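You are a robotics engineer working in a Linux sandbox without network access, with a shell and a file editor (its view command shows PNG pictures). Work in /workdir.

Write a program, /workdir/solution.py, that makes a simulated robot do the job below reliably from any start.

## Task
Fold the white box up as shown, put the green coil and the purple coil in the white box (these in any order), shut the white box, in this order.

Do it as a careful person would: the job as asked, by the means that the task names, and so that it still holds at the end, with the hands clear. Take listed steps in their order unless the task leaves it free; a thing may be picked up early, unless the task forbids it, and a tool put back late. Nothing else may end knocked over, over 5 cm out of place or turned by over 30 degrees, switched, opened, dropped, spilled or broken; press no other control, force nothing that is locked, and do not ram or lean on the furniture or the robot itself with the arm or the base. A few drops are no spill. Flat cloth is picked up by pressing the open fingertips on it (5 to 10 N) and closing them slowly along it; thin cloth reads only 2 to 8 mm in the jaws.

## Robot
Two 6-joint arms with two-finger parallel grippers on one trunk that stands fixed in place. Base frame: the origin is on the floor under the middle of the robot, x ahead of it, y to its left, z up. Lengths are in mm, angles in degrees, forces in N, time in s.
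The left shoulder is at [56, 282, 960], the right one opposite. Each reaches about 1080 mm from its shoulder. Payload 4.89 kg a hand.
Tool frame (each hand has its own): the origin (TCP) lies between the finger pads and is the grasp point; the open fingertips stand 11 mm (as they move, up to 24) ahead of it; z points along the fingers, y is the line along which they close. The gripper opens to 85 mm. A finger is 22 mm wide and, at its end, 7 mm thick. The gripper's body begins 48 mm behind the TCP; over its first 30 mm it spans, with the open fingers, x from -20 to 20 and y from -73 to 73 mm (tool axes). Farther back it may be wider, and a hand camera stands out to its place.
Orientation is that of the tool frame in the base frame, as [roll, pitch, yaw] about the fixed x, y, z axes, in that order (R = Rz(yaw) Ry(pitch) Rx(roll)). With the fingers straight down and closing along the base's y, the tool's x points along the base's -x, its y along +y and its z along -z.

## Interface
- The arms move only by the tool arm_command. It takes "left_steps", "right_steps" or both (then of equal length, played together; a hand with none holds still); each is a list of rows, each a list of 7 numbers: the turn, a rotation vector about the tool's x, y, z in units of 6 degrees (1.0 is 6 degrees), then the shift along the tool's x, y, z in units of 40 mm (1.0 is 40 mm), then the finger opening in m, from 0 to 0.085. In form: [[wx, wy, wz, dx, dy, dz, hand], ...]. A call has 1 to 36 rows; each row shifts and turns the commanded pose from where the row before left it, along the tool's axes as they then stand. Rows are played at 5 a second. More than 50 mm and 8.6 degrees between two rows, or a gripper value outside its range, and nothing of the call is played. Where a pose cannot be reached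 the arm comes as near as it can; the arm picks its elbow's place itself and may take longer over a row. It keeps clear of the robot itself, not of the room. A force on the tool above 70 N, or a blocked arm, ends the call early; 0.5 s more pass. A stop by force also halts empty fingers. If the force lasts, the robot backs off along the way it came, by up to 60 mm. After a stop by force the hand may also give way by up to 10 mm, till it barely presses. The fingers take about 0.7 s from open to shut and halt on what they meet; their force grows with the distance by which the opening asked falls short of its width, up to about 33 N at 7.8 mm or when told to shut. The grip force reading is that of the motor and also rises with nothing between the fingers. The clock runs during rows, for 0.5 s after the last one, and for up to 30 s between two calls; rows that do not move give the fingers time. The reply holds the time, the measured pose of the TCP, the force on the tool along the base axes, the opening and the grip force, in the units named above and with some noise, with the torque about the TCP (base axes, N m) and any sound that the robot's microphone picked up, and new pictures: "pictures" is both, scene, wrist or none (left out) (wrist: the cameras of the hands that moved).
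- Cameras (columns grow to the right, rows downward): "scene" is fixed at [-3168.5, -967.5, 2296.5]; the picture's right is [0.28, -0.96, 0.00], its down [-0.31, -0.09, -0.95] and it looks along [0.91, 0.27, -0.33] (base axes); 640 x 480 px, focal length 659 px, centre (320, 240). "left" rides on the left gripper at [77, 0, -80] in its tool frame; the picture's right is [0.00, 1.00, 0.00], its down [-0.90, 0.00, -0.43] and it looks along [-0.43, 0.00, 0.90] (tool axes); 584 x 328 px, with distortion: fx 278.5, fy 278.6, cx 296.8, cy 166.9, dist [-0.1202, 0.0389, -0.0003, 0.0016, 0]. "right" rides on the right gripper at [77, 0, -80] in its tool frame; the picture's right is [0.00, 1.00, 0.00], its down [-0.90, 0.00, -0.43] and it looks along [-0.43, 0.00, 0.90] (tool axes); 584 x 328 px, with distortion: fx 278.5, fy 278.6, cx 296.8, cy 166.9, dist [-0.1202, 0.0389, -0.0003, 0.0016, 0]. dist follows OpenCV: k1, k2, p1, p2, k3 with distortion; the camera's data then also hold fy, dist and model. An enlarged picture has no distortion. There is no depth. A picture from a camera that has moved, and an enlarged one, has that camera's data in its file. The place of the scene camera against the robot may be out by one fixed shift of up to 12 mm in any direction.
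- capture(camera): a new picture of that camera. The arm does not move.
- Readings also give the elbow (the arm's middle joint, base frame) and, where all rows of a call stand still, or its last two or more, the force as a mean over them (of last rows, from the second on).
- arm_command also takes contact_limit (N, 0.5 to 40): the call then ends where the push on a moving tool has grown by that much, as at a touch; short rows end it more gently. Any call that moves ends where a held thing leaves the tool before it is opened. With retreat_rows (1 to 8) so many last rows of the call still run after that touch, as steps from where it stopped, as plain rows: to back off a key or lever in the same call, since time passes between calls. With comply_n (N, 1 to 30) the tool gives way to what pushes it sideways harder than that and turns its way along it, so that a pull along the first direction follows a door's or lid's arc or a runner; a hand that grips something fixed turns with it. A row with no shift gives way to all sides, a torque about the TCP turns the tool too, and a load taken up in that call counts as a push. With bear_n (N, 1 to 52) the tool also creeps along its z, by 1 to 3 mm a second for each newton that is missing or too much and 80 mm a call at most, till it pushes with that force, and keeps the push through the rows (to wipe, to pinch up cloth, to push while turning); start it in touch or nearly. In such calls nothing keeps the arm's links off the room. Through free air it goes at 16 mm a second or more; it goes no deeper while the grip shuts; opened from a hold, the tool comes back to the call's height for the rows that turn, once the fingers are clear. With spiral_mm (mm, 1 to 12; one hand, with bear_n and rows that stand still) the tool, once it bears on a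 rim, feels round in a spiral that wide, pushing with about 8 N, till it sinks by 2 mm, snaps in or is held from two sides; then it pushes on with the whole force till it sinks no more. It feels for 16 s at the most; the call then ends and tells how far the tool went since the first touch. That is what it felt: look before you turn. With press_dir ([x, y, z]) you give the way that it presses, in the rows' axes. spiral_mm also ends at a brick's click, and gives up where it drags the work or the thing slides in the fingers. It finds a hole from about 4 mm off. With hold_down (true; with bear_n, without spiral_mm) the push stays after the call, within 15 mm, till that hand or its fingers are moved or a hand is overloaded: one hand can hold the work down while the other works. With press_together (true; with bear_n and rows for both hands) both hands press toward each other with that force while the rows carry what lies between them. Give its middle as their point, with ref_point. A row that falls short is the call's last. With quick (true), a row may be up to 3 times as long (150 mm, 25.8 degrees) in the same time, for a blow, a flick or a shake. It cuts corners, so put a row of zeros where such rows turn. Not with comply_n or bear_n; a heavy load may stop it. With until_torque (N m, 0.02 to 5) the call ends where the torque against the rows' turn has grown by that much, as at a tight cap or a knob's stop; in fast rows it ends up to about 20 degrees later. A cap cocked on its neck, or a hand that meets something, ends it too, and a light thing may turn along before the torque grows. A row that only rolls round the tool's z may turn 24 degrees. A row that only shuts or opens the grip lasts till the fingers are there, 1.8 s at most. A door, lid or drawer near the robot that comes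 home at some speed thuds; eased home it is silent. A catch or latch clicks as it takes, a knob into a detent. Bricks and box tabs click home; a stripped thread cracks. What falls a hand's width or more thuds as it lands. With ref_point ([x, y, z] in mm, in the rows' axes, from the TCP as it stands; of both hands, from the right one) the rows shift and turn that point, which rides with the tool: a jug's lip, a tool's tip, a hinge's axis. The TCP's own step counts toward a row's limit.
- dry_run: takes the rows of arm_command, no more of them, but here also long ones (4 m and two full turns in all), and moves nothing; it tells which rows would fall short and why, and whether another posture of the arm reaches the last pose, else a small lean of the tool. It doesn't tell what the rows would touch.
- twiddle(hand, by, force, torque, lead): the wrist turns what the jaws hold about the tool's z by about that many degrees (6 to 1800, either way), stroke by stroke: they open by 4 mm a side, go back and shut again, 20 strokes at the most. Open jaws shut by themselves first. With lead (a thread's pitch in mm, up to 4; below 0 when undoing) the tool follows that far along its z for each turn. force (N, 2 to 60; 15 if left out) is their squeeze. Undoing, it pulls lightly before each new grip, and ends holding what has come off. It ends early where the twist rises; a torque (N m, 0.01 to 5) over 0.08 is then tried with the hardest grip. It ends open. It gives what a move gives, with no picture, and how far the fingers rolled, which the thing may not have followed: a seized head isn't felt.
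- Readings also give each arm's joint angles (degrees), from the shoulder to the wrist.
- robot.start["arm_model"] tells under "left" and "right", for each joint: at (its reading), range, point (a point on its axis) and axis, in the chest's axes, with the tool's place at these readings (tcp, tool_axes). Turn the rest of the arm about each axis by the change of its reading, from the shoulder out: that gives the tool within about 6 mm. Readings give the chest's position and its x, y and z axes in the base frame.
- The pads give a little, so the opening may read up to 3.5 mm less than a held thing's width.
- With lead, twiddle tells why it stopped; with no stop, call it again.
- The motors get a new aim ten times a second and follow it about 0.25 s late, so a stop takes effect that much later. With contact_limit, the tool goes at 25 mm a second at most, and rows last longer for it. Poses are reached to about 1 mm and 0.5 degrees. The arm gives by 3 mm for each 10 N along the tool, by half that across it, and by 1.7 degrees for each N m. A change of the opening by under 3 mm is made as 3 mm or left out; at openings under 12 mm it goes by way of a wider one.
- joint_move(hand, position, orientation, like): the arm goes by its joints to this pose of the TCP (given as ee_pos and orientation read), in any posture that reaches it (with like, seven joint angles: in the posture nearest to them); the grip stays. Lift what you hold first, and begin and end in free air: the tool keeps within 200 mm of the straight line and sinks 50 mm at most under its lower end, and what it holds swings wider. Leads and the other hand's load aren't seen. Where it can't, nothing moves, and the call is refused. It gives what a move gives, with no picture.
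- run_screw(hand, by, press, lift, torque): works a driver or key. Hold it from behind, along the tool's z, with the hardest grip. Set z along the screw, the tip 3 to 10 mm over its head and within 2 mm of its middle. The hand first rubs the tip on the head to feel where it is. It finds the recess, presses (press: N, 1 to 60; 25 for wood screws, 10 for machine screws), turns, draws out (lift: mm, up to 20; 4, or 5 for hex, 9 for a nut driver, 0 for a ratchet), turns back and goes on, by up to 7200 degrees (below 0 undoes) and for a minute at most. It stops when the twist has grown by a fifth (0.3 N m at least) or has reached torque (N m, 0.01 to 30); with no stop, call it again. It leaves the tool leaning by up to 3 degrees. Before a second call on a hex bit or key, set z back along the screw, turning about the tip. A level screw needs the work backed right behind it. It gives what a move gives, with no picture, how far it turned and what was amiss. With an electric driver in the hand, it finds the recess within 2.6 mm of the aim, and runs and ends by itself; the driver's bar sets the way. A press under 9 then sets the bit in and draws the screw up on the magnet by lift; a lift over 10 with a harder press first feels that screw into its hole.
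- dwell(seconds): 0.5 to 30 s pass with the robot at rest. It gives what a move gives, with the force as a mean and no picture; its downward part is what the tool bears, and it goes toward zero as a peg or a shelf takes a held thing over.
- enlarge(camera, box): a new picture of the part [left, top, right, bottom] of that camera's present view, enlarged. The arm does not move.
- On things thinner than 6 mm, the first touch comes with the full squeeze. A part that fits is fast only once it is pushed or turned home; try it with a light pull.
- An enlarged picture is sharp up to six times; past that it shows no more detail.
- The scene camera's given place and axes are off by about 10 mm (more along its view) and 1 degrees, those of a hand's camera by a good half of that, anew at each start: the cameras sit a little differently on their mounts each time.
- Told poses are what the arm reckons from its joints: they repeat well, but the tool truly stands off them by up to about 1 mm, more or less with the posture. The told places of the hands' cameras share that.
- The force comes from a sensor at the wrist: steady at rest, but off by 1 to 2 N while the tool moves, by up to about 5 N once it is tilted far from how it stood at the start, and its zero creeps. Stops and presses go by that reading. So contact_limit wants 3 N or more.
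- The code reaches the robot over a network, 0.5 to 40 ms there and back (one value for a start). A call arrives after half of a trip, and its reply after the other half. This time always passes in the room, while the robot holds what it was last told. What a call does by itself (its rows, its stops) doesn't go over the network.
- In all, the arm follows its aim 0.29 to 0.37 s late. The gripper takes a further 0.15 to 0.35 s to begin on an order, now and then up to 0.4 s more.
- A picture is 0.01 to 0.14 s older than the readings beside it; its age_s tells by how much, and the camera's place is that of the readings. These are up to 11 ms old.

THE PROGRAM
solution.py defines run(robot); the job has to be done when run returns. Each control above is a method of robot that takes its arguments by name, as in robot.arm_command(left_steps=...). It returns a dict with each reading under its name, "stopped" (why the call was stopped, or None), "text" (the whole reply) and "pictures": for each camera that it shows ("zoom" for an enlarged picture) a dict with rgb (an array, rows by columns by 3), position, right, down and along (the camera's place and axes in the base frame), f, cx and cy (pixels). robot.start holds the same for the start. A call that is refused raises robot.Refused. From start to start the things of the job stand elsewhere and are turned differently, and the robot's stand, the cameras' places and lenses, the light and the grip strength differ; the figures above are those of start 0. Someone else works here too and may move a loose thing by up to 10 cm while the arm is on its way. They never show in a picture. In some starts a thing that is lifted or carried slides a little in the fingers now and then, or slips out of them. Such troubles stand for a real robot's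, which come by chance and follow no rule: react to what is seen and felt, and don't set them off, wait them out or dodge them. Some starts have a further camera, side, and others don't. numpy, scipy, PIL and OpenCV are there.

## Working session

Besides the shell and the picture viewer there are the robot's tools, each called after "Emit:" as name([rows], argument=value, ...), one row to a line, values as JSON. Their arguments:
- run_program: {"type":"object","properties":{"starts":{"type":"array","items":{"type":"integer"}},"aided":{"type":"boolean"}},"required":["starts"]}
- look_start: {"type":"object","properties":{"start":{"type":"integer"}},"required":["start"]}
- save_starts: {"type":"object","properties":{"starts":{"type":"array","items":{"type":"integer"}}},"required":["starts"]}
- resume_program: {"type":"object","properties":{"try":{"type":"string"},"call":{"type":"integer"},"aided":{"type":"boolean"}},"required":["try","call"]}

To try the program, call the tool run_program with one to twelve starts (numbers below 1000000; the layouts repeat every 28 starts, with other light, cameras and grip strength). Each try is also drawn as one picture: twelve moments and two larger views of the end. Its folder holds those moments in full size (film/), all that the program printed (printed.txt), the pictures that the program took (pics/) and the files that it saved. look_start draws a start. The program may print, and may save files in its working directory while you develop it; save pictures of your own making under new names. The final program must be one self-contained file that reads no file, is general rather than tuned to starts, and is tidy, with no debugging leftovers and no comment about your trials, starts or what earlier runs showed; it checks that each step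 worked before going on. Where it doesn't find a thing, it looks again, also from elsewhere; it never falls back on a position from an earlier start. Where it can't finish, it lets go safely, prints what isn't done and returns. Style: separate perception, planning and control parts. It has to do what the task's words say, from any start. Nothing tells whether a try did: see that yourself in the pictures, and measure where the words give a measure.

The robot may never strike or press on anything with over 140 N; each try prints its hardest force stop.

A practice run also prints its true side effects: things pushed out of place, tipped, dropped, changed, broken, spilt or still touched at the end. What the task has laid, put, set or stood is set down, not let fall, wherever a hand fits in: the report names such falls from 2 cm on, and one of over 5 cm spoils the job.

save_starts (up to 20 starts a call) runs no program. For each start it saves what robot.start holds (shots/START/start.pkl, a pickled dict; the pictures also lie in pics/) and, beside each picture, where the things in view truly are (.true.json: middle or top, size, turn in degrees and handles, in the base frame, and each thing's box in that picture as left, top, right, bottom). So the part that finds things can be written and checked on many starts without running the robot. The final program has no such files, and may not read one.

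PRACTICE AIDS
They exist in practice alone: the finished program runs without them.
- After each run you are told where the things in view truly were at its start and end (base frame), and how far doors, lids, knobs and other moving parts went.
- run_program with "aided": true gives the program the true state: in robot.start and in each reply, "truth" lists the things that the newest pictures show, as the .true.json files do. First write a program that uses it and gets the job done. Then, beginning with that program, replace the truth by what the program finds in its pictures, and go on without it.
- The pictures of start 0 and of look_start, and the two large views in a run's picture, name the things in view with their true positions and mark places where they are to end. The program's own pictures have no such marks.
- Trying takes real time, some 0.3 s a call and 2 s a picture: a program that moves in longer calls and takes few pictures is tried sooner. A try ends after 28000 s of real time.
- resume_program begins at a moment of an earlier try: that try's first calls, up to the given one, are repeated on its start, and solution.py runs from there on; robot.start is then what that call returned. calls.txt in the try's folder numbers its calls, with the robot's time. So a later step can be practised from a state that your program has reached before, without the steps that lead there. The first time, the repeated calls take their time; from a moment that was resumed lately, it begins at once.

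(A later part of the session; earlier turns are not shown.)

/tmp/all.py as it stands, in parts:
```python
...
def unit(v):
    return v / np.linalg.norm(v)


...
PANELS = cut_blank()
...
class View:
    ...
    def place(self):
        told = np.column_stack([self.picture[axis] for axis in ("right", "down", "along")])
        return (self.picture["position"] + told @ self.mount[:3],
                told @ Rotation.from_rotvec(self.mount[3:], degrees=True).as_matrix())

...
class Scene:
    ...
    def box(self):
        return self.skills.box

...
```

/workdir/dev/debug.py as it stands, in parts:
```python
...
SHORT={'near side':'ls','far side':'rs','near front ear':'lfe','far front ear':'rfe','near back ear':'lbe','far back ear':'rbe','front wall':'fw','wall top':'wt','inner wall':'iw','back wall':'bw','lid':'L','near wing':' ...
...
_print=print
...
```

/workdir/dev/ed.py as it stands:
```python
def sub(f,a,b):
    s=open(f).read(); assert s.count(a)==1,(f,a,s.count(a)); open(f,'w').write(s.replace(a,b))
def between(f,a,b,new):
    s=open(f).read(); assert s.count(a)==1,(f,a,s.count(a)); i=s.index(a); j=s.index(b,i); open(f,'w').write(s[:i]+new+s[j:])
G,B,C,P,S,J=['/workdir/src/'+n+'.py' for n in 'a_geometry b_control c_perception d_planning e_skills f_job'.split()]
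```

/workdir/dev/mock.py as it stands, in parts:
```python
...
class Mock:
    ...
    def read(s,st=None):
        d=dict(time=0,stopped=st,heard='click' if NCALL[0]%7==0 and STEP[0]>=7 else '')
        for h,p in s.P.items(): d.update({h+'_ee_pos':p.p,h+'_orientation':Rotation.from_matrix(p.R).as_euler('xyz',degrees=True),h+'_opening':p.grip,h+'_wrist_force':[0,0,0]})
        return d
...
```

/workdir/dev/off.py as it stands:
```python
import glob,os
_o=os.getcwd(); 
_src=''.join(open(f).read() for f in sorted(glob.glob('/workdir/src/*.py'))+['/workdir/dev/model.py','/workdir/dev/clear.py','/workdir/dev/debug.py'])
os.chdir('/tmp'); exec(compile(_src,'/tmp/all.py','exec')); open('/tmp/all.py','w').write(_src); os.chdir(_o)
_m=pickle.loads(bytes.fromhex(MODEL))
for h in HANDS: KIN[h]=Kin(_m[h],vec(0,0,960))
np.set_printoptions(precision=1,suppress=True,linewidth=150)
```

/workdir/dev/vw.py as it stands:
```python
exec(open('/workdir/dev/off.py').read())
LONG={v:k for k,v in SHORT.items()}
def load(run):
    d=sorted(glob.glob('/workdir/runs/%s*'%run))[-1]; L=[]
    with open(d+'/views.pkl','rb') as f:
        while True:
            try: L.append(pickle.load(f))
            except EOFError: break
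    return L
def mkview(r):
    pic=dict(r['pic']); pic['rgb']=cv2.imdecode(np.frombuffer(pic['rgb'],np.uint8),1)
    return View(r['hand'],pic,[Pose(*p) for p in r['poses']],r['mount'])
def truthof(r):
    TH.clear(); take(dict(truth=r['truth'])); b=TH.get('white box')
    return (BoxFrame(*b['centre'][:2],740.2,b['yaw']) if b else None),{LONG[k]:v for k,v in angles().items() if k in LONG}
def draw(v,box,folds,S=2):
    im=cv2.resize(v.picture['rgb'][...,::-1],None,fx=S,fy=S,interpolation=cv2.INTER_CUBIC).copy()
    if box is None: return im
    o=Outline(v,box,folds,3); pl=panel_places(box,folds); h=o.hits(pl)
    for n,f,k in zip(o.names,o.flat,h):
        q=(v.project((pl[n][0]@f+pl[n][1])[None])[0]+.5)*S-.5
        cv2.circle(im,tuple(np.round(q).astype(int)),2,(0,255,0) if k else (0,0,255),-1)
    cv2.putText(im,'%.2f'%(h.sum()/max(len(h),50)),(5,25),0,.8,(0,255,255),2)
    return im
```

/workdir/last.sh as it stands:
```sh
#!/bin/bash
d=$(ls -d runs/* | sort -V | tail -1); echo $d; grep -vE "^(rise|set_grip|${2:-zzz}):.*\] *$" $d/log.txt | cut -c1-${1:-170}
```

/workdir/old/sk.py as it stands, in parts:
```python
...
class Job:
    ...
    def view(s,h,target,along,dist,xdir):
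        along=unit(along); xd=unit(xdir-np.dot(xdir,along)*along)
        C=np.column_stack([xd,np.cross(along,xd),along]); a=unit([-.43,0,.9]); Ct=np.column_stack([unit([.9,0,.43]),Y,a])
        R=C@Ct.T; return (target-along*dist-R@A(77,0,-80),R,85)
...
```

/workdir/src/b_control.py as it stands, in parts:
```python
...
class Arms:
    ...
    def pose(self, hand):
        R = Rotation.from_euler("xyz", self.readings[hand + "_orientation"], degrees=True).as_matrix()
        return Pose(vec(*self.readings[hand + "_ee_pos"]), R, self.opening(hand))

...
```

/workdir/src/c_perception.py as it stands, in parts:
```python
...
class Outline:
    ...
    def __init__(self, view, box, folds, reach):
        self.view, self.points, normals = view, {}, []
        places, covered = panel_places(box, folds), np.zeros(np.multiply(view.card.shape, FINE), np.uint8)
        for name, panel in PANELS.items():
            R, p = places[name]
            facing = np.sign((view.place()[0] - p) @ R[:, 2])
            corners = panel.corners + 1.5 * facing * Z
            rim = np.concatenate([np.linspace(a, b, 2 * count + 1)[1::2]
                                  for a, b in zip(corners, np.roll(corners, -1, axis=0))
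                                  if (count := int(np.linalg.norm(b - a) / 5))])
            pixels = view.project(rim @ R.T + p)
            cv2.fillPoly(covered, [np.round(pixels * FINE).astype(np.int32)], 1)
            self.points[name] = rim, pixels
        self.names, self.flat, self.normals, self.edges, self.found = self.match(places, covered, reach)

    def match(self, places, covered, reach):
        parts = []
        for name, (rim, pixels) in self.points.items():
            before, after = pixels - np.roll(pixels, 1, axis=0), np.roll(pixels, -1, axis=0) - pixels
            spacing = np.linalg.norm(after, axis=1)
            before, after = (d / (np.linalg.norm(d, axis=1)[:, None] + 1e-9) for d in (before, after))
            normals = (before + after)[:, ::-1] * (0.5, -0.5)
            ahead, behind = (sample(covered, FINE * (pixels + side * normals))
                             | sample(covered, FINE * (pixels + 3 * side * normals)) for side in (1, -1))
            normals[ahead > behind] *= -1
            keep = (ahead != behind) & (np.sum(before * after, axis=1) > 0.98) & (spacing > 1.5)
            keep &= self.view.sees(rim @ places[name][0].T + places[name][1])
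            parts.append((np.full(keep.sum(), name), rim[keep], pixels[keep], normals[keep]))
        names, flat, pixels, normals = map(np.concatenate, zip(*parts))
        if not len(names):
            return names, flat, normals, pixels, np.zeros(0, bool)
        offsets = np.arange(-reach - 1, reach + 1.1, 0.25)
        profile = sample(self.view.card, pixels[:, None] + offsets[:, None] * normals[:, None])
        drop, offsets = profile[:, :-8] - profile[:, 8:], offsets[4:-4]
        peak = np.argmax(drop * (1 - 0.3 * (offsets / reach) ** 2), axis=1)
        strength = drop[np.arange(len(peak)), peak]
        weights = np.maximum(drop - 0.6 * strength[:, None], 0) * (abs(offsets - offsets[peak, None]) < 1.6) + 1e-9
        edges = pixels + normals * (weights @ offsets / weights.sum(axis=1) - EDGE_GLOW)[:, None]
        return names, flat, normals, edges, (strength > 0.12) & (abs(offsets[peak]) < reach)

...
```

```bash
cd /workdir && ./last.sh 165 "park|look|bear_on_top|hold_down|lift_edge|withdraw" | grep -v "^roll_front" | cut -c1-150 | head -150
```

```text
runs/054_start2
== STEP 7 roll and lock the front wall call 260
hold_back_ears:849 #262 t=557 L p[687.0,133.9,844.7] e[-2.4,-1.6,-15.6] F[0.1,0.5,-1.4] o0.0 | oF[-0.3,-0.2,0.2]  
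hold_back_ears:849 #263 t=558 L p[686.7,133.9,860.0] e[-0.3,0.0,-0.3] F[0.6,0.4,-1.5] o0.0 | oF[0.0,-0.1,-0.1]  
hold_back_ears:849 #264 t=560 L p[693.5,176.8,860.3] e[1.0,-0.5,-0.0] F[-0.3,1.2,-0.4] o85.0 | oF[0.2,-0.1,-0.1]  
hold_back_ears:849 #265 t=562 L p[693.2,177.1,815.6] e[0.7,-0.2,0.3] F[-0.3,1.2,0.2] o85.0 | oF[-0.2,0.1,0.2]  
hold_back_ears:850 #266 t=564 L p[693.7,176.8,802.7] e[1.2,-0.5,-12.6] F[-0.1,1.3,3.0] o85.0 | oF[-0.1,0.1,0.0]  
hold_back_ears:851 #267 t=568 L p[693.9,176.8,802.5] e[0.2,0.0,-0.2] F[-4.2,3.0,20.2] o77.5 | oF[-0.2,0.1,0.1]  
  LOOK hold_back_ears 688,101,741 y-4 t0 ls92 rs92 lfe88 rfe88 lbe84 rbe83 fw46 wt6
  LOOK roll_front 688,101,741 y-4 t0 ls92 rs92 lfe90 rfe90 lbe85 rbe84 fw90 wt68 iw105
lock_front:889 #278 t=593 R p[654.5,31.5,785.9] e[0.3,0.7,-0.1] F[0.6,1.5,1.2] o17.9 | oF[-3.8,1.6,20.1]  
lock_front:890 #279 t=596 R p[635.7,32.3,788.2] e[0.3,0.4,-0.9] F[-0.3,5.3,2.2] o18.4 | oF[-3.6,1.1,20.1]  
lock_front:893 #280 t=598 R p[635.6,31.5,788.9] e[0.2,-0.4,-0.2] F[-1.7,1.3,1.2] o9.2 | oF[-3.5,1.6,20.0]  
lock_front:898 #282 t=599 L p[693.8,176.4,840.7] e[-0.3,-0.1,0.4] F[-0.3,0.9,-0.4] o73.6 | oF[-0.5,1.9,1.4]  
lock_front:898 #283 t=601 L p[702.8,32.0,840.3] e[0.5,0.7,-0.0] F[-0.4,0.9,-0.1] o0.0 | oF[-1.3,2.4,0.9]  
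lock_front:898 #284 t=602 L p[702.7,31.5,828.7] e[0.4,0.2,-0.1] F[0.0,0.5,0.3] o0.0 | oF[-0.6,2.2,1.6]  
  LOOK bear_on_top 688,102,741 y-4 t0 ls92 rs92 lfe90 rfe90 lbe84 rbe83 fw90 wt68 iw112
lock_front:900 #292 t=614 R p[635.4,32.5,788.9] e[-0.4,-0.1,0.6] F[-0.7,2.1,0.7] o14.0 | oF[-0.3,1.5,39.4]  click, click
  LOOK bear_on_top 688,102,742 y-4 t0 ls91 rs91 lfe90 rfe90 lbe84 rbe83 fw90 wt92 iw89
lock_front:902 #294 t=615 L p[703.5,31.3,828.8] e[1.2,0.0,-0.0] F[-0.1,0.7,-0.4] o0.0 | oF[-0.8,2.1,0.7]  
  LOOK lock_front 688,103,742 y-4 t0 ls91 rs91 lfe90 rfe90 lbe84 rbe83 fw89 wt90 iw89
lock_front:1285 #296 t=616 L p[703.4,31.5,859.9] e[-0.1,0.2,-0.4] F[-0.2,0.6,-0.7] o0.0 | oF[-1.0,2.2,0.9]  
unclamp_front:792 #297 t=618 R p[635.7,32.6,788.4] e[-0.1,0.0,0.1] F[-1.1,2.2,0.9] o29.9 | oF[-0.2,0.7,-0.7]  
unclamp_front:793 #298 t=620 R p[582.4,36.1,833.4] e[0.1,-0.2,0.1] F[-0.9,2.2,0.9] o29.9 | oF[-0.4,0.6,-0.6]  
  SEE [688.9,102.9,740.3] y-3.3 err [0.9,-0.1,-0.7] 0.7 sup0.83 
== STEP 8 fold the lid's flap call 304
  SEE [688.7,103.9,740.3] y-3.5 err [0.7,0.9,-0.7] 0.5 sup0.78 
lift_edge:736 #314 t=666 L p[708.6,434.4,764.9] e[0.0,0.0,0.0] F[0.1,0.7,0.6] o0.0 | oF[-10.0,-6.6,36.1] row 7 (left hand): F changed by as much as wa
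lift_edge:740 #315 t=668 L p[708.1,427.2,764.9] e[0.0,0.0,0.0] F[-0.6,3.3,-0.5] o0.0 | oF[-10.1,-6.7,36.4] row 7 (left hand): F changed by as much as 
fold:774 #319 t=678 L p[704.6,368.5,794.5] e[-0.2,0.3,-0.1] F[0.1,3.6,0.0] o0.0 | oF[-9.5,-6.5,35.9]  
fold:776 #321 t=688 L p[706.3,400.0,796.2] e[-0.5,-0.3,-0.1] F[0.0,0.6,-0.3] o0.0 | oF[-9.3,-6.2,36.1]  
fold:777 #322 t=690 L p[705.7,400.3,860.6] e[-0.6,0.3,0.3] F[-0.1,0.7,-0.5] o0.0 | oF[-9.1,-6.2,35.5]  
  SEE [689.2,104.1,740.3] y-3.4 err [1.2,1.1,-0.7] 0.6 sup0.79 lf72/72
== STEP 9 fold the far wing call 325
lift_edge:736 #328 t=705 L p[837.2,317.5,765.0] e[0.0,0.0,0.0] F[0.0,0.4,0.6] o0.0 | oF[-9.8,-6.6,36.3] row 6 (left hand): F changed by as much as was
lift_edge:740 #329 t=707 L p[829.1,318.0,765.2] e[0.0,0.0,0.0] F[0.3,0.4,-0.3] o0.0 | oF[-9.6,-6.1,36.1] row 7 (left hand): F changed by as much as wa
fold:774 #332 t=715 L p[753.2,322.0,776.9] e[-0.2,-0.6,0.6] F[1.3,-1.1,2.9] o0.0 | oF[-9.5,-4.8,36.1]  
fold:776 #334 t=726 L p[799.7,319.8,796.1] e[-1.2,0.0,-0.6] F[0.1,0.4,-0.4] o0.0 | oF[-9.5,-4.1,36.3]  
fold:777 #335 t=727 L p[800.6,319.4,860.8] e[0.9,-0.4,0.5] F[0.1,0.2,-0.5] o0.0 | oF[-9.0,-4.1,35.7]  
  SEE [690.8,104.9,740.3] y-2.7 err [0.8,0.9,-0.7] 0.3 sup0.82 rlw99/98 lf72/72
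== STEP 10 fold the near wing call 338
lift_edge:740 #342 t=741 L p[576.2,332.7,761.8] e[0.0,0.0,0.0] F[0.0,0.6,-0.3] o0.0 | oF[-8.1,-3.9,35.6] row 7 (left hand): F changed by as much as wa
fold:774 #347 t=752 L p[654.0,329.1,778.2] e[0.5,0.2,1.9] F[-0.9,-1.1,3.1] o0.0 | oF[1.0,-2.1,33.7]  
fold:776 #349 t=763 L p[606.1,331.6,796.9] e[0.2,0.4,0.2] F[0.7,0.4,-0.3] o0.0 | oF[0.8,-2.4,34.0]  
fold:777 #350 t=765 L p[605.6,331.1,859.7] e[-0.5,-0.5,-0.6] F[0.4,0.2,-0.6] o0.0 | oF[1.1,-2.8,33.9]  
   poor fit 0.54
   poor fit 0.64
   poor fit 0.54
   poor fit 0.63
   poor fit 0.54
   poor fit 0.63
   poor fit 0.50
   poor fit 0.54
   poor fit 0.51
   poor fit 0.48
   poor fit 0.51
   poor fit 0.48
   poor fit 0.54
  SEE [691.7,104.0,740.3] y-4.0 err [1.7,1.0,-0.7] -0.0 sup0.76 llw32/96 rlw99/98 lf72/71
fold:766 #358 t=788 L p[574.0,335.5,861.7] e[0.4,0.6,1.4] F[0.7,0.5,-0.2] o0.0 | oF[0.9,-2.7,34.2]  
fold:766 #359 t=792 L p[574.1,335.2,776.6] e[0.5,0.3,0.7] F[0.3,0.5,-0.2] o0.0 | oF[0.8,-2.1,33.9]  
fold:774 #360 t=796 L p[656.6,329.3,775.9] e[-0.1,0.3,2.4] F[0.1,1.6,2.4] o0.0 | oF[1.0,-2.1,34.4]  
fold:776 #362 t=806 L p[608.3,332.8,798.1] e[-0.1,0.4,1.4] F[0.8,0.4,-0.3] o0.0 | oF[0.7,-2.0,34.2]  
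fold:777 #363 t=808 L p[608.3,332.8,859.6] e[0.0,0.0,-0.7] F[0.3,0.5,-0.8] o0.0 | oF[0.6,-2.4,33.7]  
  SEE [691.6,104.5,740.3] y-4.0 err [1.6,1.5,-0.7] -0.0 sup0.79 llw108/100 rlw99/98 lf72/71
== STEP 11 raise the lid call 366
  SEE [691.0,102.8,740.3] y-3.9 err [1.0,-0.2,-0.7] 0.1 sup0.82 llw110/100 rlw99/98 lf71/?
clamp_front:785 #374 t=834 R p[639.6,32.3,859.9] e[0.2,-0.7,-0.4] F[-0.8,2.1,1.9] o29.9 | oF[0.5,0.3,-0.4]  
clamp_front:785 #375 t=838 R p[639.5,32.2,788.4] e[0.1,-0.8,-0.7] F[-1.2,1.8,1.7] o29.9 | oF[0.6,0.5,-0.5]  
clamp_front:786 #376 t=840 R p[639.5,32.2,788.3] e[0.1,-0.8,-0.8] F[-0.9,2.0,1.9] o9.7 | oF[0.6,0.4,-0.5]  
   !! gap 280 miss 0 wall 648 raise_lid:938 left [540.2,450.1,1000.4] [772.8,358.0,860.3]
raise_lid:938 #377 t=846 L p[772.2,357.2,860.0] e[-0.6,-0.8,-0.3] F[1.4,-0.2,-2.2] o26.5 | oF[-1.1,2.3,1.6]  
raise_lid:938 #378 t=849 L p[772.4,357.1,802.9] e[-0.4,-0.9,-0.3] F[1.3,-0.7,-1.9] o26.5 | oF[-1.0,2.3,1.6]  
raise_lid:939 #379 t=851 L p[773.5,318.9,770.9] e[-0.7,-0.6,-0.4] F[1.5,-0.6,-2.3] o26.5 | oF[-0.7,2.1,1.8]  
raise_lid:940 #380 t=853 L p[773.4,318.8,770.8] e[-0.8,-0.7,-0.5] F[1.2,-0.6,-2.2] o2.8 | oF[-0.7,2.3,1.7]  
raise_lid:941 #381 t=857 L p[761.2,144.8,888.7] e[-1.2,-0.3,1.5] F[1.5,2.6,5.1] o3.2 | oF[-1.7,1.5,1.3]  
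raise_lid:943 #383 t=866 L p[768.4,249.0,870.4] e[-1.1,-0.7,0.8] F[1.7,1.9,2.0] o2.8 | oF[-2.4,-0.5,1.7]  
raise_lid:944 #384 t=868 L p[768.1,248.7,869.2] e[-1.4,-1.0,-0.4] F[0.8,0.7,0.1] o26.0 | oF[-1.2,1.6,1.7]  
raise_lid:945 #385 t=869 L p[763.0,252.1,938.6] e[-1.2,-0.6,-0.7] F[0.2,0.9,-0.5] o26.0 | oF[-1.2,1.8,1.6]  
  LOOK raise_lid 689,102,742 y-4 t0 ls90 rs90 lfe90 rfe90 lbe87 fw90 wt89 iw91 llw100 rlw97 lf71
unclamp_front:792 #387 t=871 R p[639.4,32.1,788.5] e[0.0,-0.9,-0.6] F[-1.1,2.0,1.6] o30.4 | oF[0.4,0.8,-1.1]  
unclamp_front:793 #388 t=872 R p[585.4,35.7,833.3] e[-0.5,-0.9,-0.8] F[-0.9,2.6,1.3] o30.4 | oF[0.3,0.5,-1.1]  
  SEE [689.4,102.2,740.3] y-3.6 err [0.4,0.2,0.3] 0.4 sup0.92 bw41/41 llw128/100 rlw97/97 lf71/71
== STEP 12 put the coils in the box call 394
hover_over:1020 #396 t=893 R p[717.7,-216.8,869.7] e[0.2,0.6,-0.6] F[-0.6,-0.7,0.8] o84.9 | oF[0.5,0.6,-0.3]  
hover_over:1020 #397 t=894 R p[717.6,-217.6,868.2] e[0.1,-0.2,-0.4] F[-0.1,-0.5,0.8] o84.9 | oF[0.4,0.6,-0.3]  
  COIL green [716.8,-217.6,740.3] err [-0.2,-0.6,-11.7]
pick_coil:1027 #399 t=896 R p[717.7,-217.6,823.6] e[0.9,0.0,0.0] F[-0.3,-0.5,0.8] o84.9 | oF[0.4,0.7,-0.2]  
pick_coil:1028 #400 t=899 R p[717.7,-217.5,763.8] e[0.9,0.1,0.2] F[-0.5,-0.4,0.8] o84.9 | oF[0.3,0.7,-0.4]  
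pick_coil:1029 #401 t=902 R p[717.7,-217.5,764.1] e[0.9,0.1,0.5] F[-0.1,-0.5,1.1] o0.0 | oF[0.4,0.7,-0.3]  
  PRINT Trying again: the jaws shut on nothing.
  SEE [689.4,102.1,740.3] y-3.6 err [0.4,0.1,0.3] 0.4 sup0.92 bw40/41 llw129/100 rlw97/97 lf71/71
drag:708 #407 t=915 L p[692.1,151.9,860.3] e[-0.4,-0.1,-0.0] F[0.4,0.8,-0.3] o0.0 | oF[0.1,-0.5,-0.2]  
drag:708 #408 t=920 L p[692.6,152.1,773.7] e[0.1,0.1,-0.1] F[0.6,0.7,-0.9] o0.0 | oF[-0.5,0.1,-0.2]  
drag:709 #409 t=922 L p[692.4,152.3,767.5] e[-0.1,0.3,-6.3] F[-3.4,1.8,12.2] o0.0 | oF[-0.0,-0.2,0.1]  
drag:711 #410 t=925 L p[645.6,149.5,767.5] e[2.6,-0.5,0.0] F[6.5,0.5,13.0] o0.0 | oF[-0.1,-0.2,0.1]  
drag:712 #411 t=926 L p[642.9,148.8,853.0] e[-2.7,-0.7,-7.3] F[0.4,0.4,-0.9] o0.0 | oF[-0.3,-0.5,0.5]  
drag:712 #412 t=927 L p[643.1,148.7,860.2] e[0.2,-0.1,-0.1] F[0.7,0.4,-0.9] o0.0 | oF[-0.2,-0.1,0.2]  
  SEE [648.8,99.4,740.3] y-3.5 err [-0.2,-0.6,0.3] 0.5 sup0.91 bw36/37 llw136/100 rlw97/97 lf71/71
hover_over:1020 #417 t=937 R p[717.3,-217.1,871.2] e[0.5,0.5,0.9] F[0.0,-0.5,0.3] o85.0 | oF[0.5,0.4,-0.8]  
hover_over:1020 #418 t=938 R p[717.0,-217.1,870.0] e[0.2,0.5,1.4] F[0.1,-0.8,0.8] o85.0 | oF[0.4,0.4,-0.6]  
  COIL green [757.9,-249.9,740.3] err [-0.1,0.1,-11.7]
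hover_over:1020 #420 t=939 R p[757.9,-250.2,869.7] e[0.0,-0.3,-0.6] F[-0.1,0.1,0.2] o85.0 | oF[0.4,0.3,-0.7]  
hover_over:1020 #421 t=940 R p[757.9,-250.1,868.4] e[0.0,-0.2,-0.2] F[-0.2,-0.1,0.3] o85.0 | oF[0.4,0.4,-0.8]  
  COIL green [757.9,-250.1,740.3] err [-0.1,-0.1,-11.7]
pick_coil:1027 #423 t=941 R p[758.0,-250.3,823.0] e[0.1,-0.2,-0.6] F[-0.3,-0.6,0.6] o85.0 | oF[0.4,0.5,-0.7]  
pick_coil:1028 #424 t=944 R p[757.4,-250.5,763.2] e[-0.5,-0.4,-0.4] F[0.0,-0.3,0.7] o85.0 | oF[0.6,0.2,-0.8]  
pick_coil:1029 #425 t=947 R p[757.4,-250.5,763.3] e[-0.5,-0.4,-0.3] F[-0.1,-0.3,0.7] o54.5 | oF[0.5,0.2,-0.7]  
carry_coil:1037 #426 t=948 R p[757.6,-250.5,829.3] e[-0.3,-0.4,-0.3] F[0.0,-0.5,-0.3] o54.5 | oF[0.5,0.4,-0.7]  
carry_coil:1039 #427 t=952 R p[680.5,99.8,828.1] e[-0.5,-0.7,-1.5] F[-0.4,-0.4,-0.2] o54.5 | oF[0.3,0.5,-0.7]  
carry_coil:1041 #428 t=955 R p[680.7,100.0,766.3] e[0.0,0.0,0.0] F[0.0,0.0,2.0] o54.5 | oF[0.5,0.5,-0.7] row 14 (right hand): F changed by as much as 
carry_coil:1046 #429 t=957 R p[680.7,100.0,766.3] e[0.0,0.0,0.0] F[-0.3,-0.2,0.8] o69.9 | oF[0.5,0.4,-0.7]  
carry_coil:1047 #430 t=959 R p[680.6,100.0,870.6] e[-0.1,0.0,0.3] F[0.1,-0.6,-0.3] o69.9 | oF[0.3,0.3,-0.7]  
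  SEE [648.9,99.5,740.3] y-3.5 err [-0.1,-0.5,0.3] 0.5 sup0.95 bw36/37 llw141/100 rlw97/97 lf71/71
  COIL green [682.5,100.7,743.3] err [0.5,0.7,-11.7]
hover_over:1020 #436 t=975 R p[907.6,-162.6,869.1] e[-2.6,1.3,-1.2] F[-0.3,-1.0,0.2] o85.0 | oF[0.4,0.2,-0.9]  
hover_over:1020 #437 t=977 R p[910.5,-164.0,870.4] e[0.3,-0.1,0.1] F[-0.3,-0.2,0.0] o85.0 | oF[0.5,0.2,-0.9]  
hover_over:1020 #438 t=978 R p[910.7,-163.9,868.7] e[0.5,0.0,0.1] F[-0.5,0.1,-0.1] o85.0 | oF[0.5,0.1,-1.3]  
  COIL purple [910.1,-164.3,740.3] err [0.1,-0.3,-11.7]
pick_coil:1027 #440 t=979 R p[910.8,-164.0,823.9] e[0.7,0.3,0.3] F[-0.2,-0.6,0.4] o85.0 | oF[0.6,0.1,-1.0]  
pick_coil:1028 #441 t=982 R p[910.8,-164.2,763.6] e[0.7,0.1,0.0] F[0.0,-0.6,0.6] o85.0 | oF[0.7,0.2,-1.2]  
pick_coil:1029 #442 t=984 R p[910.8,-164.1,763.8] e[0.7,0.2,0.2] F[-0.2,-0.2,0.5] o54.1 | oF[0.6,0.1,-1.1]  
carry_coil:1037 #443 t=986 R p[910.7,-164.0,829.4] e[0.6,0.3,-0.2] F[-0.1,-0.2,-0.3] o54.1 | oF[0.6,0.0,-1.1]  
carry_coil:1039 #444 t=989 R p[618.1,105.1,829.5] e[1.0,0.6,-0.1] F[0.0,-0.5,-0.1] o54.1 | oF[0.5,0.3,-0.9]  
carry_coil:1041 #445 t=993 R p[618.3,105.5,766.4] e[0.0,0.0,0.0] F[0.3,-0.2,0.8] o54.1 | oF[0.6,0.5,-0.7] row 14 (right hand): F changed by as much as
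carry_coil:1046 #446 t=995 R p[618.3,105.5,766.4] e[0.0,0.0,0.0] F[-0.2,-0.5,0.6] o70.8 | oF[0.6,0.3,-0.9]  
carry_coil:1047 #447 t=996 R p[617.3,105.0,870.7] e[-1.0,-0.5,0.4] F[-0.5,-0.4,-0.6] o70.8 | oF[0.7,0.3,-0.8]  
  SEE [648.9,99.5,740.3] y-3.5 err [-0.1,-0.5,0.3] 0.5 sup0.90 bw36/37 llw143/100 rlw97/97 lf71/71
  COIL purple [617.6,105.9,743.3] err [-0.4,0.9,-11.7]
== STEP 13 shut the box call 451
clamp_front:785 #453 t=1013 R p[598.7,29.7,861.3] e[1.0,0.3,1.0] F[-1.2,1.7,1.7] o29.7 | oF[0.5,0.3,-0.8]  
clamp_front:785 #454 t=1016 R p[598.4,29.5,790.7] e[0.7,0.1,1.6] F[-1.5,1.8,1.7] o29.7 | oF[0.5,0.2,-1.0]  
clamp_front:786 #455 t=1018 R p[598.6,29.6,789.8] e[0.9,0.2,0.7] F[-0.8,1.8,1.6] o9.7 | oF[0.4,0.2,-0.8]  
bring_lid_over:980 #456 t=1021 L p[665.2,362.5,950.1] e[0.2,0.0,-0.2] F[0.5,0.3,-1.9] o0.0 | oF[-1.2,2.7,1.5]  
bring_lid_over:980 #457 t=1026 L p[664.8,362.8,831.8] e[-0.2,0.3,-0.1] F[0.3,0.0,-1.5] o0.0 | oF[-0.9,1.8,1.4]  
bring_lid_over:981 #458 t=1031 L p[648.1,90.9,894.4] e[-0.3,0.4,0.5] F[1.2,1.6,-1.0] o0.0 | oF[-1.1,1.0,1.4]  
bring_lid_over:983 #459 t=1033 L p[651.0,135.9,859.4] e[-0.1,0.5,0.6] F[0.4,0.2,-0.3] o0.0 | oF[-0.9,1.7,1.4]  
bring_lid_over:984 #460 t=1036 L p[652.6,167.3,832.1] e[-0.4,0.6,0.6] F[0.6,0.3,-0.8] o80.7 | oF[-1.1,1.4,1.5]  
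bring_lid_over:985 #461 t=1039 L p[652.2,160.2,817.1] e[-0.4,0.9,0.9] F[1.0,1.4,-0.2] o80.7 | oF[-1.5,0.5,1.6]  
  LOOK bring_lid_over 649,100,742 y-4 t0 ls90 rs90 lbe90 rbe90 fw90 wt88 iw93 bw90 L51 llw101 rlw97 lf71
unclamp_front:792 #463 t=1041 R p[598.5,30.0,789.7] e[0.8,0.6,0.6] F[-1.6,1.4,0.8] o30.4 | oF[1.4,0.9,-0.3]  
unclamp_front:793 #464 t=1042 R p[544.6,33.3,834.8] e[0.4,0.6,0.7] F[-1.1,2.0,1.0] o30.4 | oF[1.3,0.4,-1.4]  
tuck_flap:991 #465 t=1044 R p[538.7,-66.8,835.2] e[0.6,0.3,1.1] F[-1.5,2.3,0.9] o30.4 | oF[0.8,0.2,-1.1]  
tuck_flap:992 #466 t=1048 R p[640.7,-38.4,777.5] e[0.3,0.6,0.4] F[-1.7,-2.2,-0.5] o0.0 | oF[0.6,0.1,-1.1]  
tuck_flap:993 #467 t=1050 R p[643.1,-1.7,777.5] e[0.4,0.4,0.4] F[-1.4,-3.3,-0.3] o0.0 | oF[0.7,0.3,-1.0]  
tuck_flap:994 #468 t=1052 L p[652.2,155.2,811.8] e[-0.1,0.8,0.8] F[0.2,0.9,-0.5] o74.1 | oF[-1.4,-2.8,-0.3]  
tuck_flap:995 #469 t=1055 R p[643.2,-4.5,837.2] e[0.6,-0.4,0.2] F[-1.7,-2.7,-0.2] o0.0 | oF[0.4,0.6,-0.3]  
tuck_flap:996 #470 t=1058 R p[644.5,15.9,825.1] e[0.7,-0.6,0.4] F[-1.7,-3.9,-0.3] o0.0 | oF[0.3,1.7,-0.3]  
tuck_flap:997 #471 t=1060 R p[643.9,17.3,818.7] e[0.1,0.5,1.2] F[-1.4,-3.0,0.8] o0.0 | oF[0.2,0.8,-1.7]  
tuck_flap:999 #472 t=1062 L p[652.4,153.8,811.0] e[0.2,1.1,2.2] F[1.5,2.0,1.5] o72.0 | oF[-1.8,-3.6,-0.8]  
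```

View /workdir/runs/054_start2/film.png

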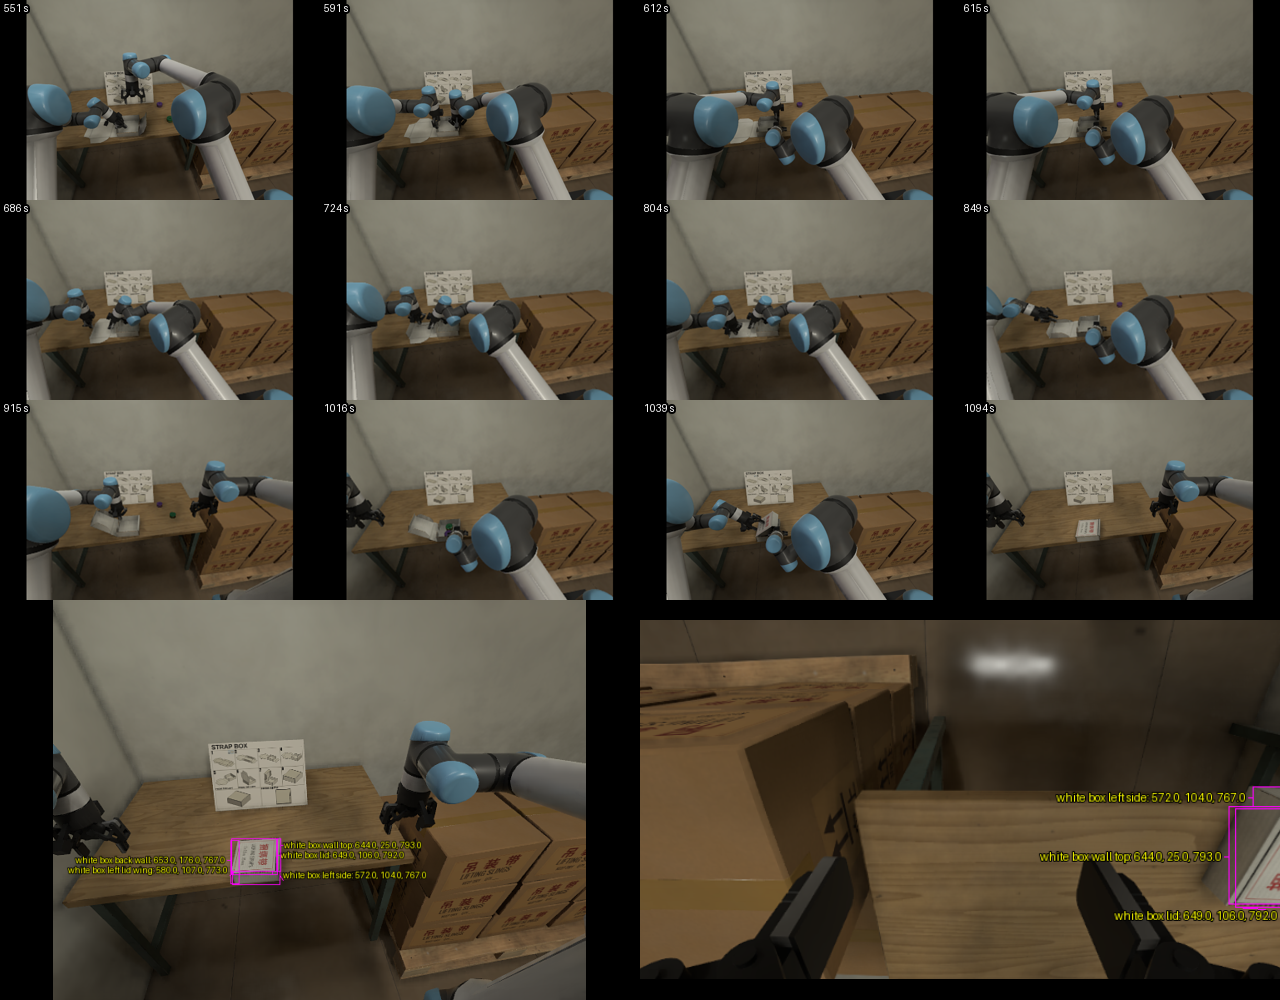

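```bash
cd /workdir
cat > dev/t4.py <<'E'
exec(open('/workdir/dev/vw.py').read())
ims=[]; run=sys.argv[1]; want=[int(x) for x in sys.argv[2:]]
L=load(run); f={n:90 for n in PANELS if n.endswith(('side','ear','front wall','inner wall','top'))} if os.environ.get('TRAY') else {}; box=None
for i,r in enumerate(L):
    b,g=truthof(r); f.update(g); box=b or box
    if not want: _print(i,r['n'],r['hand'],end='; ')
    if i not in want: continue
    v=mkview(r); s=_fit([v],box,f,[]); _print(run,i,r['n'],'%.2f'%s.support,s.box.origin-box.origin,'%.1f'%(s.box.yaw-box.yaw),' '.join('%s%.0f/%.0f'%(SHORT[n],s.folds[n],f[n]) for n in f if f[n]>5))
    ims.append(draw(v,s.box,s.folds))
if want:
    ims+=[ims[0]*0]*(len(ims)%2)
    cv2.imwrite('pics/a.png',cv2.resize(np.vstack([np.hstack(ims[i:i+2]) for i in range(0,len(ims),2)]),None,fx=.7,fy=.7,interpolation=cv2.INTER_AREA))
E
python3 dev/t4.py 054; TRAY=1 python3 dev/t4.py 054 1 3 4 6 9 18;  tail -12 runs/054_start2/log.txt | cut -c1-150
```

```text
0 304 left; 1 311 left; 2 325 left; 3 338 left; 4 353 left; 5 355 left; 6 357 left; 7 366 left; 8 372 left; 9 394 left; 10 398 right; 11 406 left; 12 415 left; 13 419 right; 14 422 right; 15 434 left; 16 439 right; 17 451 left; 18 486 left; 054 1 311 0.80 [0.3 0.8 0. ] 0.4 fw89/89 wt90/90 iw89/89 ls91/91 lfe90/90 lbe84/84 rs91/91 rfe90/90 rbe83/83
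054 3 338 0.83 [0.2 0.6 0. ] 0.1 fw90/90 wt90/90 iw89/89 ls91/91 lfe90/90 lbe84/84 rs91/91 rfe90/90 rbe83/83 rlw98/98 lf72/72
054 4 353 0.55 [-0.2  1.1  0. ] -0.1 fw90/90 wt90/90 iw89/89 ls91/91 lfe90/90 lbe84/84 rs91/91 rfe90/90 rbe83/83 rlw98/98 llw96/96 lf71/71
054 6 357 0.70 [0.8 1.  0. ] -0.2 fw90/90 wt90/90 iw89/89 ls91/91 lfe90/90 lbe84/84 rs91/91 rfe90/90 rbe83/83 rlw98/98 llw96/96 lf71/71
054 9 394 0.93 [0.3 0.5 0. ] 0.4 fw90/90 wt88/88 iw91/91 ls90/90 lfe90/90 lbe87/87 rs90/90 rfe90/90 rbe86/86 bw41/41 rlw97/97 llw100/100 lf71/71
054 18 486 0.74 [ 0.6 -0.8  0. ] 0.5 fw89/89 wt86/86 iw93/93 ls90/90 lfe90/90 lbe86/86 rs90/90 rfe90/90 rbe86/86 bw88/88 L92/92 rlw97/97 llw100/100 lf87/87
tuck_flap:1002 #478 t=1070 L p[651.2,148.8,802.9] e[-0.7,-0.0,0.1] F[0.4,0.8,0.3] o67.2 | oF[-1.4,-1.9,-0.1]  
tuck_flap:1004 #480 t=1078 L p[652.1,151.4,817.9] e[-0.0,-0.4,0.1] F[0.5,0.1,-1.3] o67.2 | oF[-1.1,-1.7,0.3]  
  LOOK tuck_flap 648,99,741 y-4 t0 ls90 rs90 lbe90 rbe89 fw89 wt86 iw93 bw88 L92 llw100 rlw97 lf87
park:669 #482 t=1080 R p[637.5,-84.2,970.0] e[0.5,-0.6,-0.3] F[-1.4,-1.9,-0.5] o0.0 | oF[0.4,0.2,-1.4]  
park:670 #483 t=1082 R p[500.0,-339.5,1000.7] e[0.0,0.5,0.4] F[-0.2,-0.2,0.2] o84.9 | oF[0.5,0.1,-1.4]  
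look:558 #484 t=1084 L p[651.4,151.3,980.3] e[-0.6,0.0,-0.0] F[0.2,0.2,-1.2] o67.2 | oF[0.0,-0.3,-0.2]  
look:559 #485 t=1086 L p[663.1,98.8,984.5] e[-0.4,-0.7,-0.3] F[-0.1,0.7,-0.3] o85.0 | oF[-0.4,-0.2,0.2]  
  SEE [649.7,98.1,740.3] y-3.4 sup0.75 bw97/88 L87/92 llw143/100 rlw97/97 lf90/87
  PRINT The box is folded, holds both coils and is shut.
withdraw:686 #487 t=1089 R p[499.8,-339.3,1000.8] e[0.0,0.1,0.0] F[-0.4,-0.3,0.2] o84.9 | oF[0.1,0.7,-0.5]  
withdraw:686 #488 t=1090 L p[663.1,98.9,984.6] e[-0.1,0.0,0.0] F[0.1,0.8,-0.5] o85.0 | oF[-0.4,-0.3,0.2]  
park:670 #489 t=1094 L p[541.4,450.3,999.5] e[1.4,0.3,-0.8] F[0.6,0.3,-0.1] o85.0 | oF[-0.3,-0.3,0.0]  
```

View /workdir/pics/a.png

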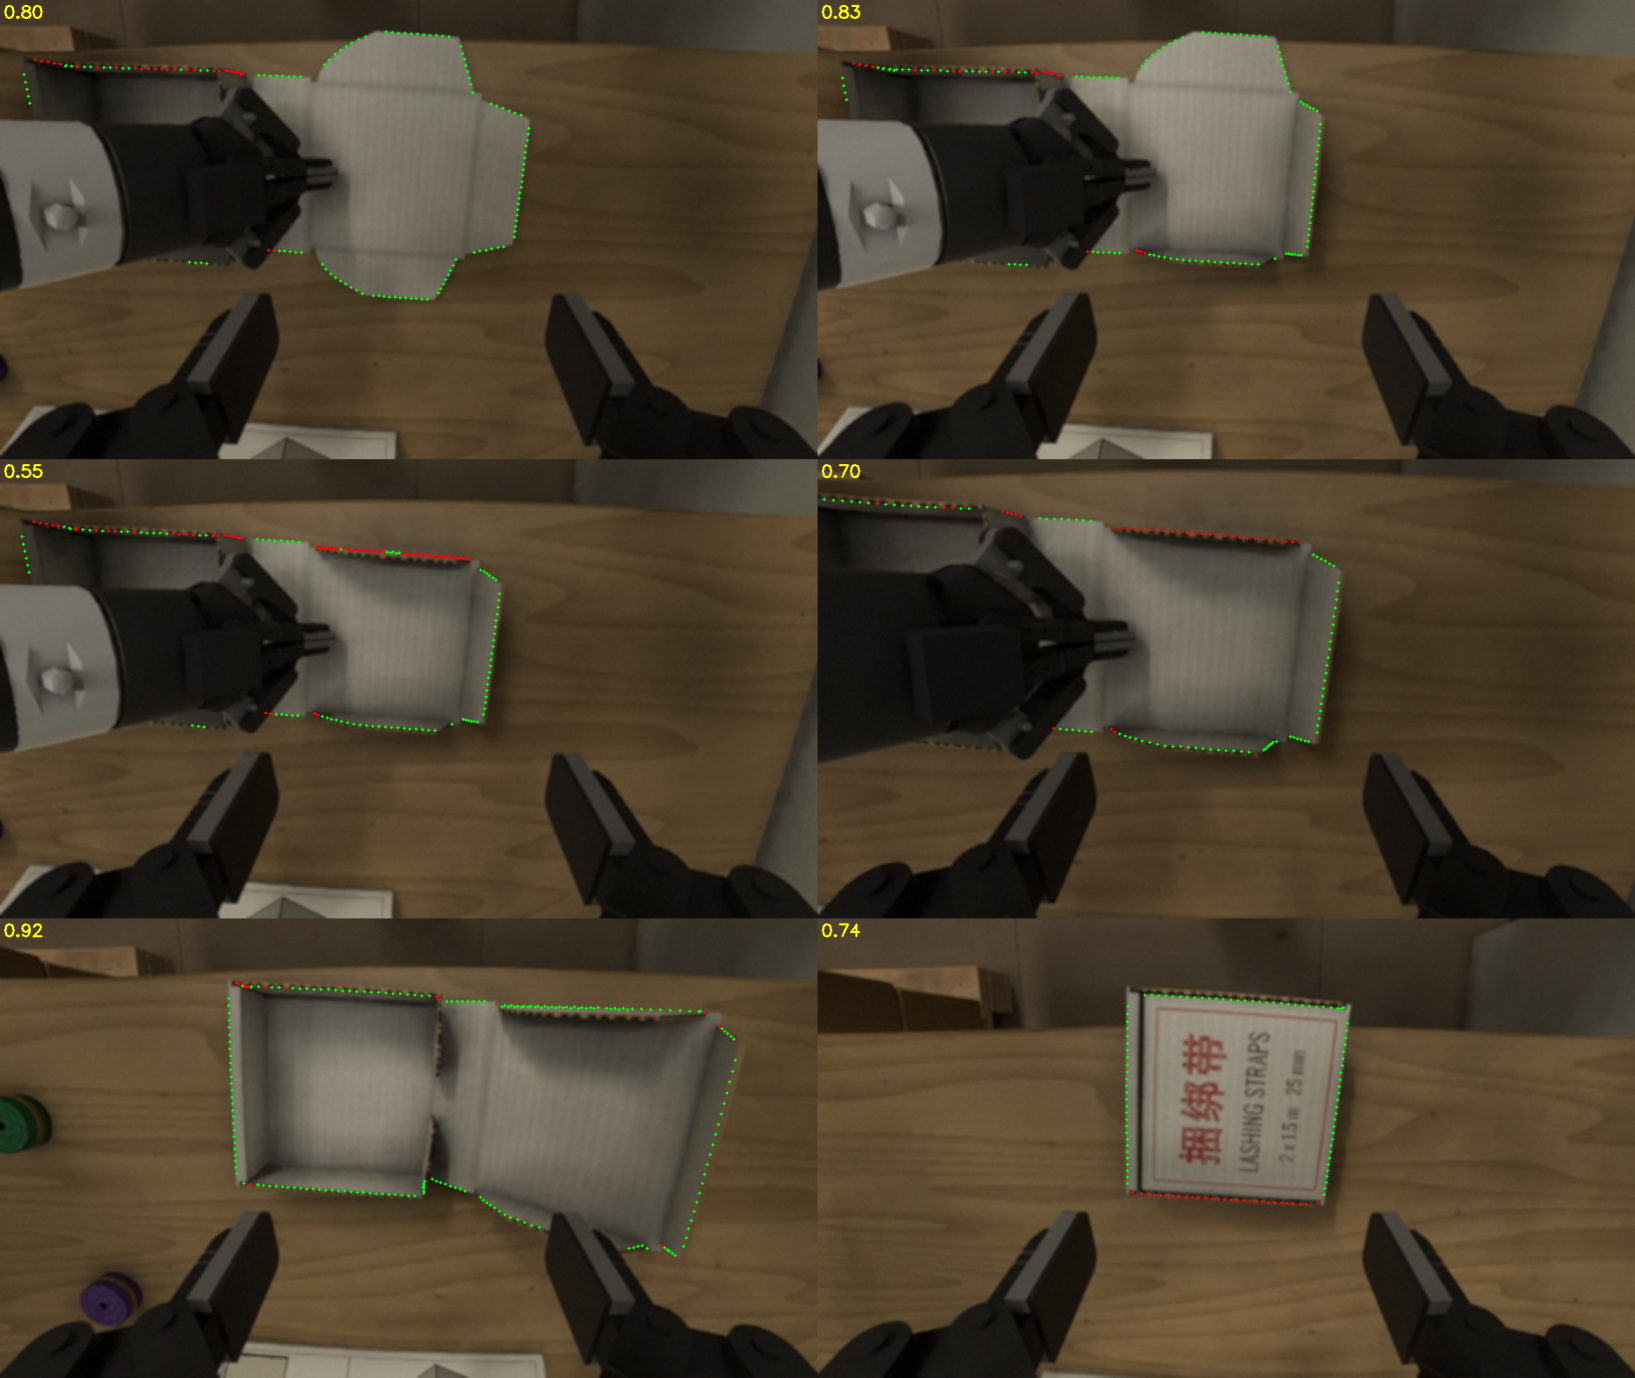

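```bash
cd /workdir && python3 - <<'E'
exec(open('dev/ed.py').read())
sub(C,'''            facing = np.sign((view.place()[0] - p) @ R[:, 2])
            corners = panel.corners + 1.5 * facing * Z
''','''            facing = unit(view.place()[0] - R @ panel.corners.mean(axis=0) - p) @ R[:, 2]
            corners = panel.corners + 1.5 * np.sign(facing) * Z
''')
sub(C,'''            self.points[name] = rim, pixels
''','''            if abs(facing) > 0.1:  # a panel that is seen edge-on shows no white face
                self.points[name] = rim, pixels
''')
sub(C,'(strength > 0.12)','(strength > 0.07)')
E
TRAY=1 python3 dev/t4.py 054 0 1 2 3 4 5 6 7 8 9 11 12 15 17 18 | cut -c1-40
```

```text
054 0 304 0.94 [-0.6  0.2  0. ] 0.3 fw89
054 1 311 0.90 [0.  0.9 0. ] 0.3 fw89/89
054 2 325 0.90 [0.5 0.9 0. ] 0.4 fw90/90
054 3 338 0.87 [-0.   0.6  0. ] 0.1 fw90
054 4 353 0.71 [-0.3  1.1  0. ] -0.1 fw9
054 5 355 0.74 [3.1 1.  0. ] 0.8 fw90/90
054 6 357 0.67 [0.6 1.  0. ] -0.2 fw90/9
054 7 366 0.87 [0.6 1.1 0. ] -0.2 fw90/9
054 8 372 0.95 [-0.8  0.3  0. ] -0.3 fw9
054 9 394 0.94 [0.3 0.4 0. ] 0.4 fw90/90
054 11 406 0.92 [-0.3  0.6  0. ] 0.2 fw8
054 12 415 0.94 [-0.7  0.   0. ] 0.3 fw8
054 15 434 0.93 [-0.8  0.2  0. ] 0.3 fw8
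054 17 451 0.92 [-0.6  0.1  0. ] 0.4 fw8
054 18 486 0.71 [-3.5 -0.5  0. ] 0.5 fw8
```

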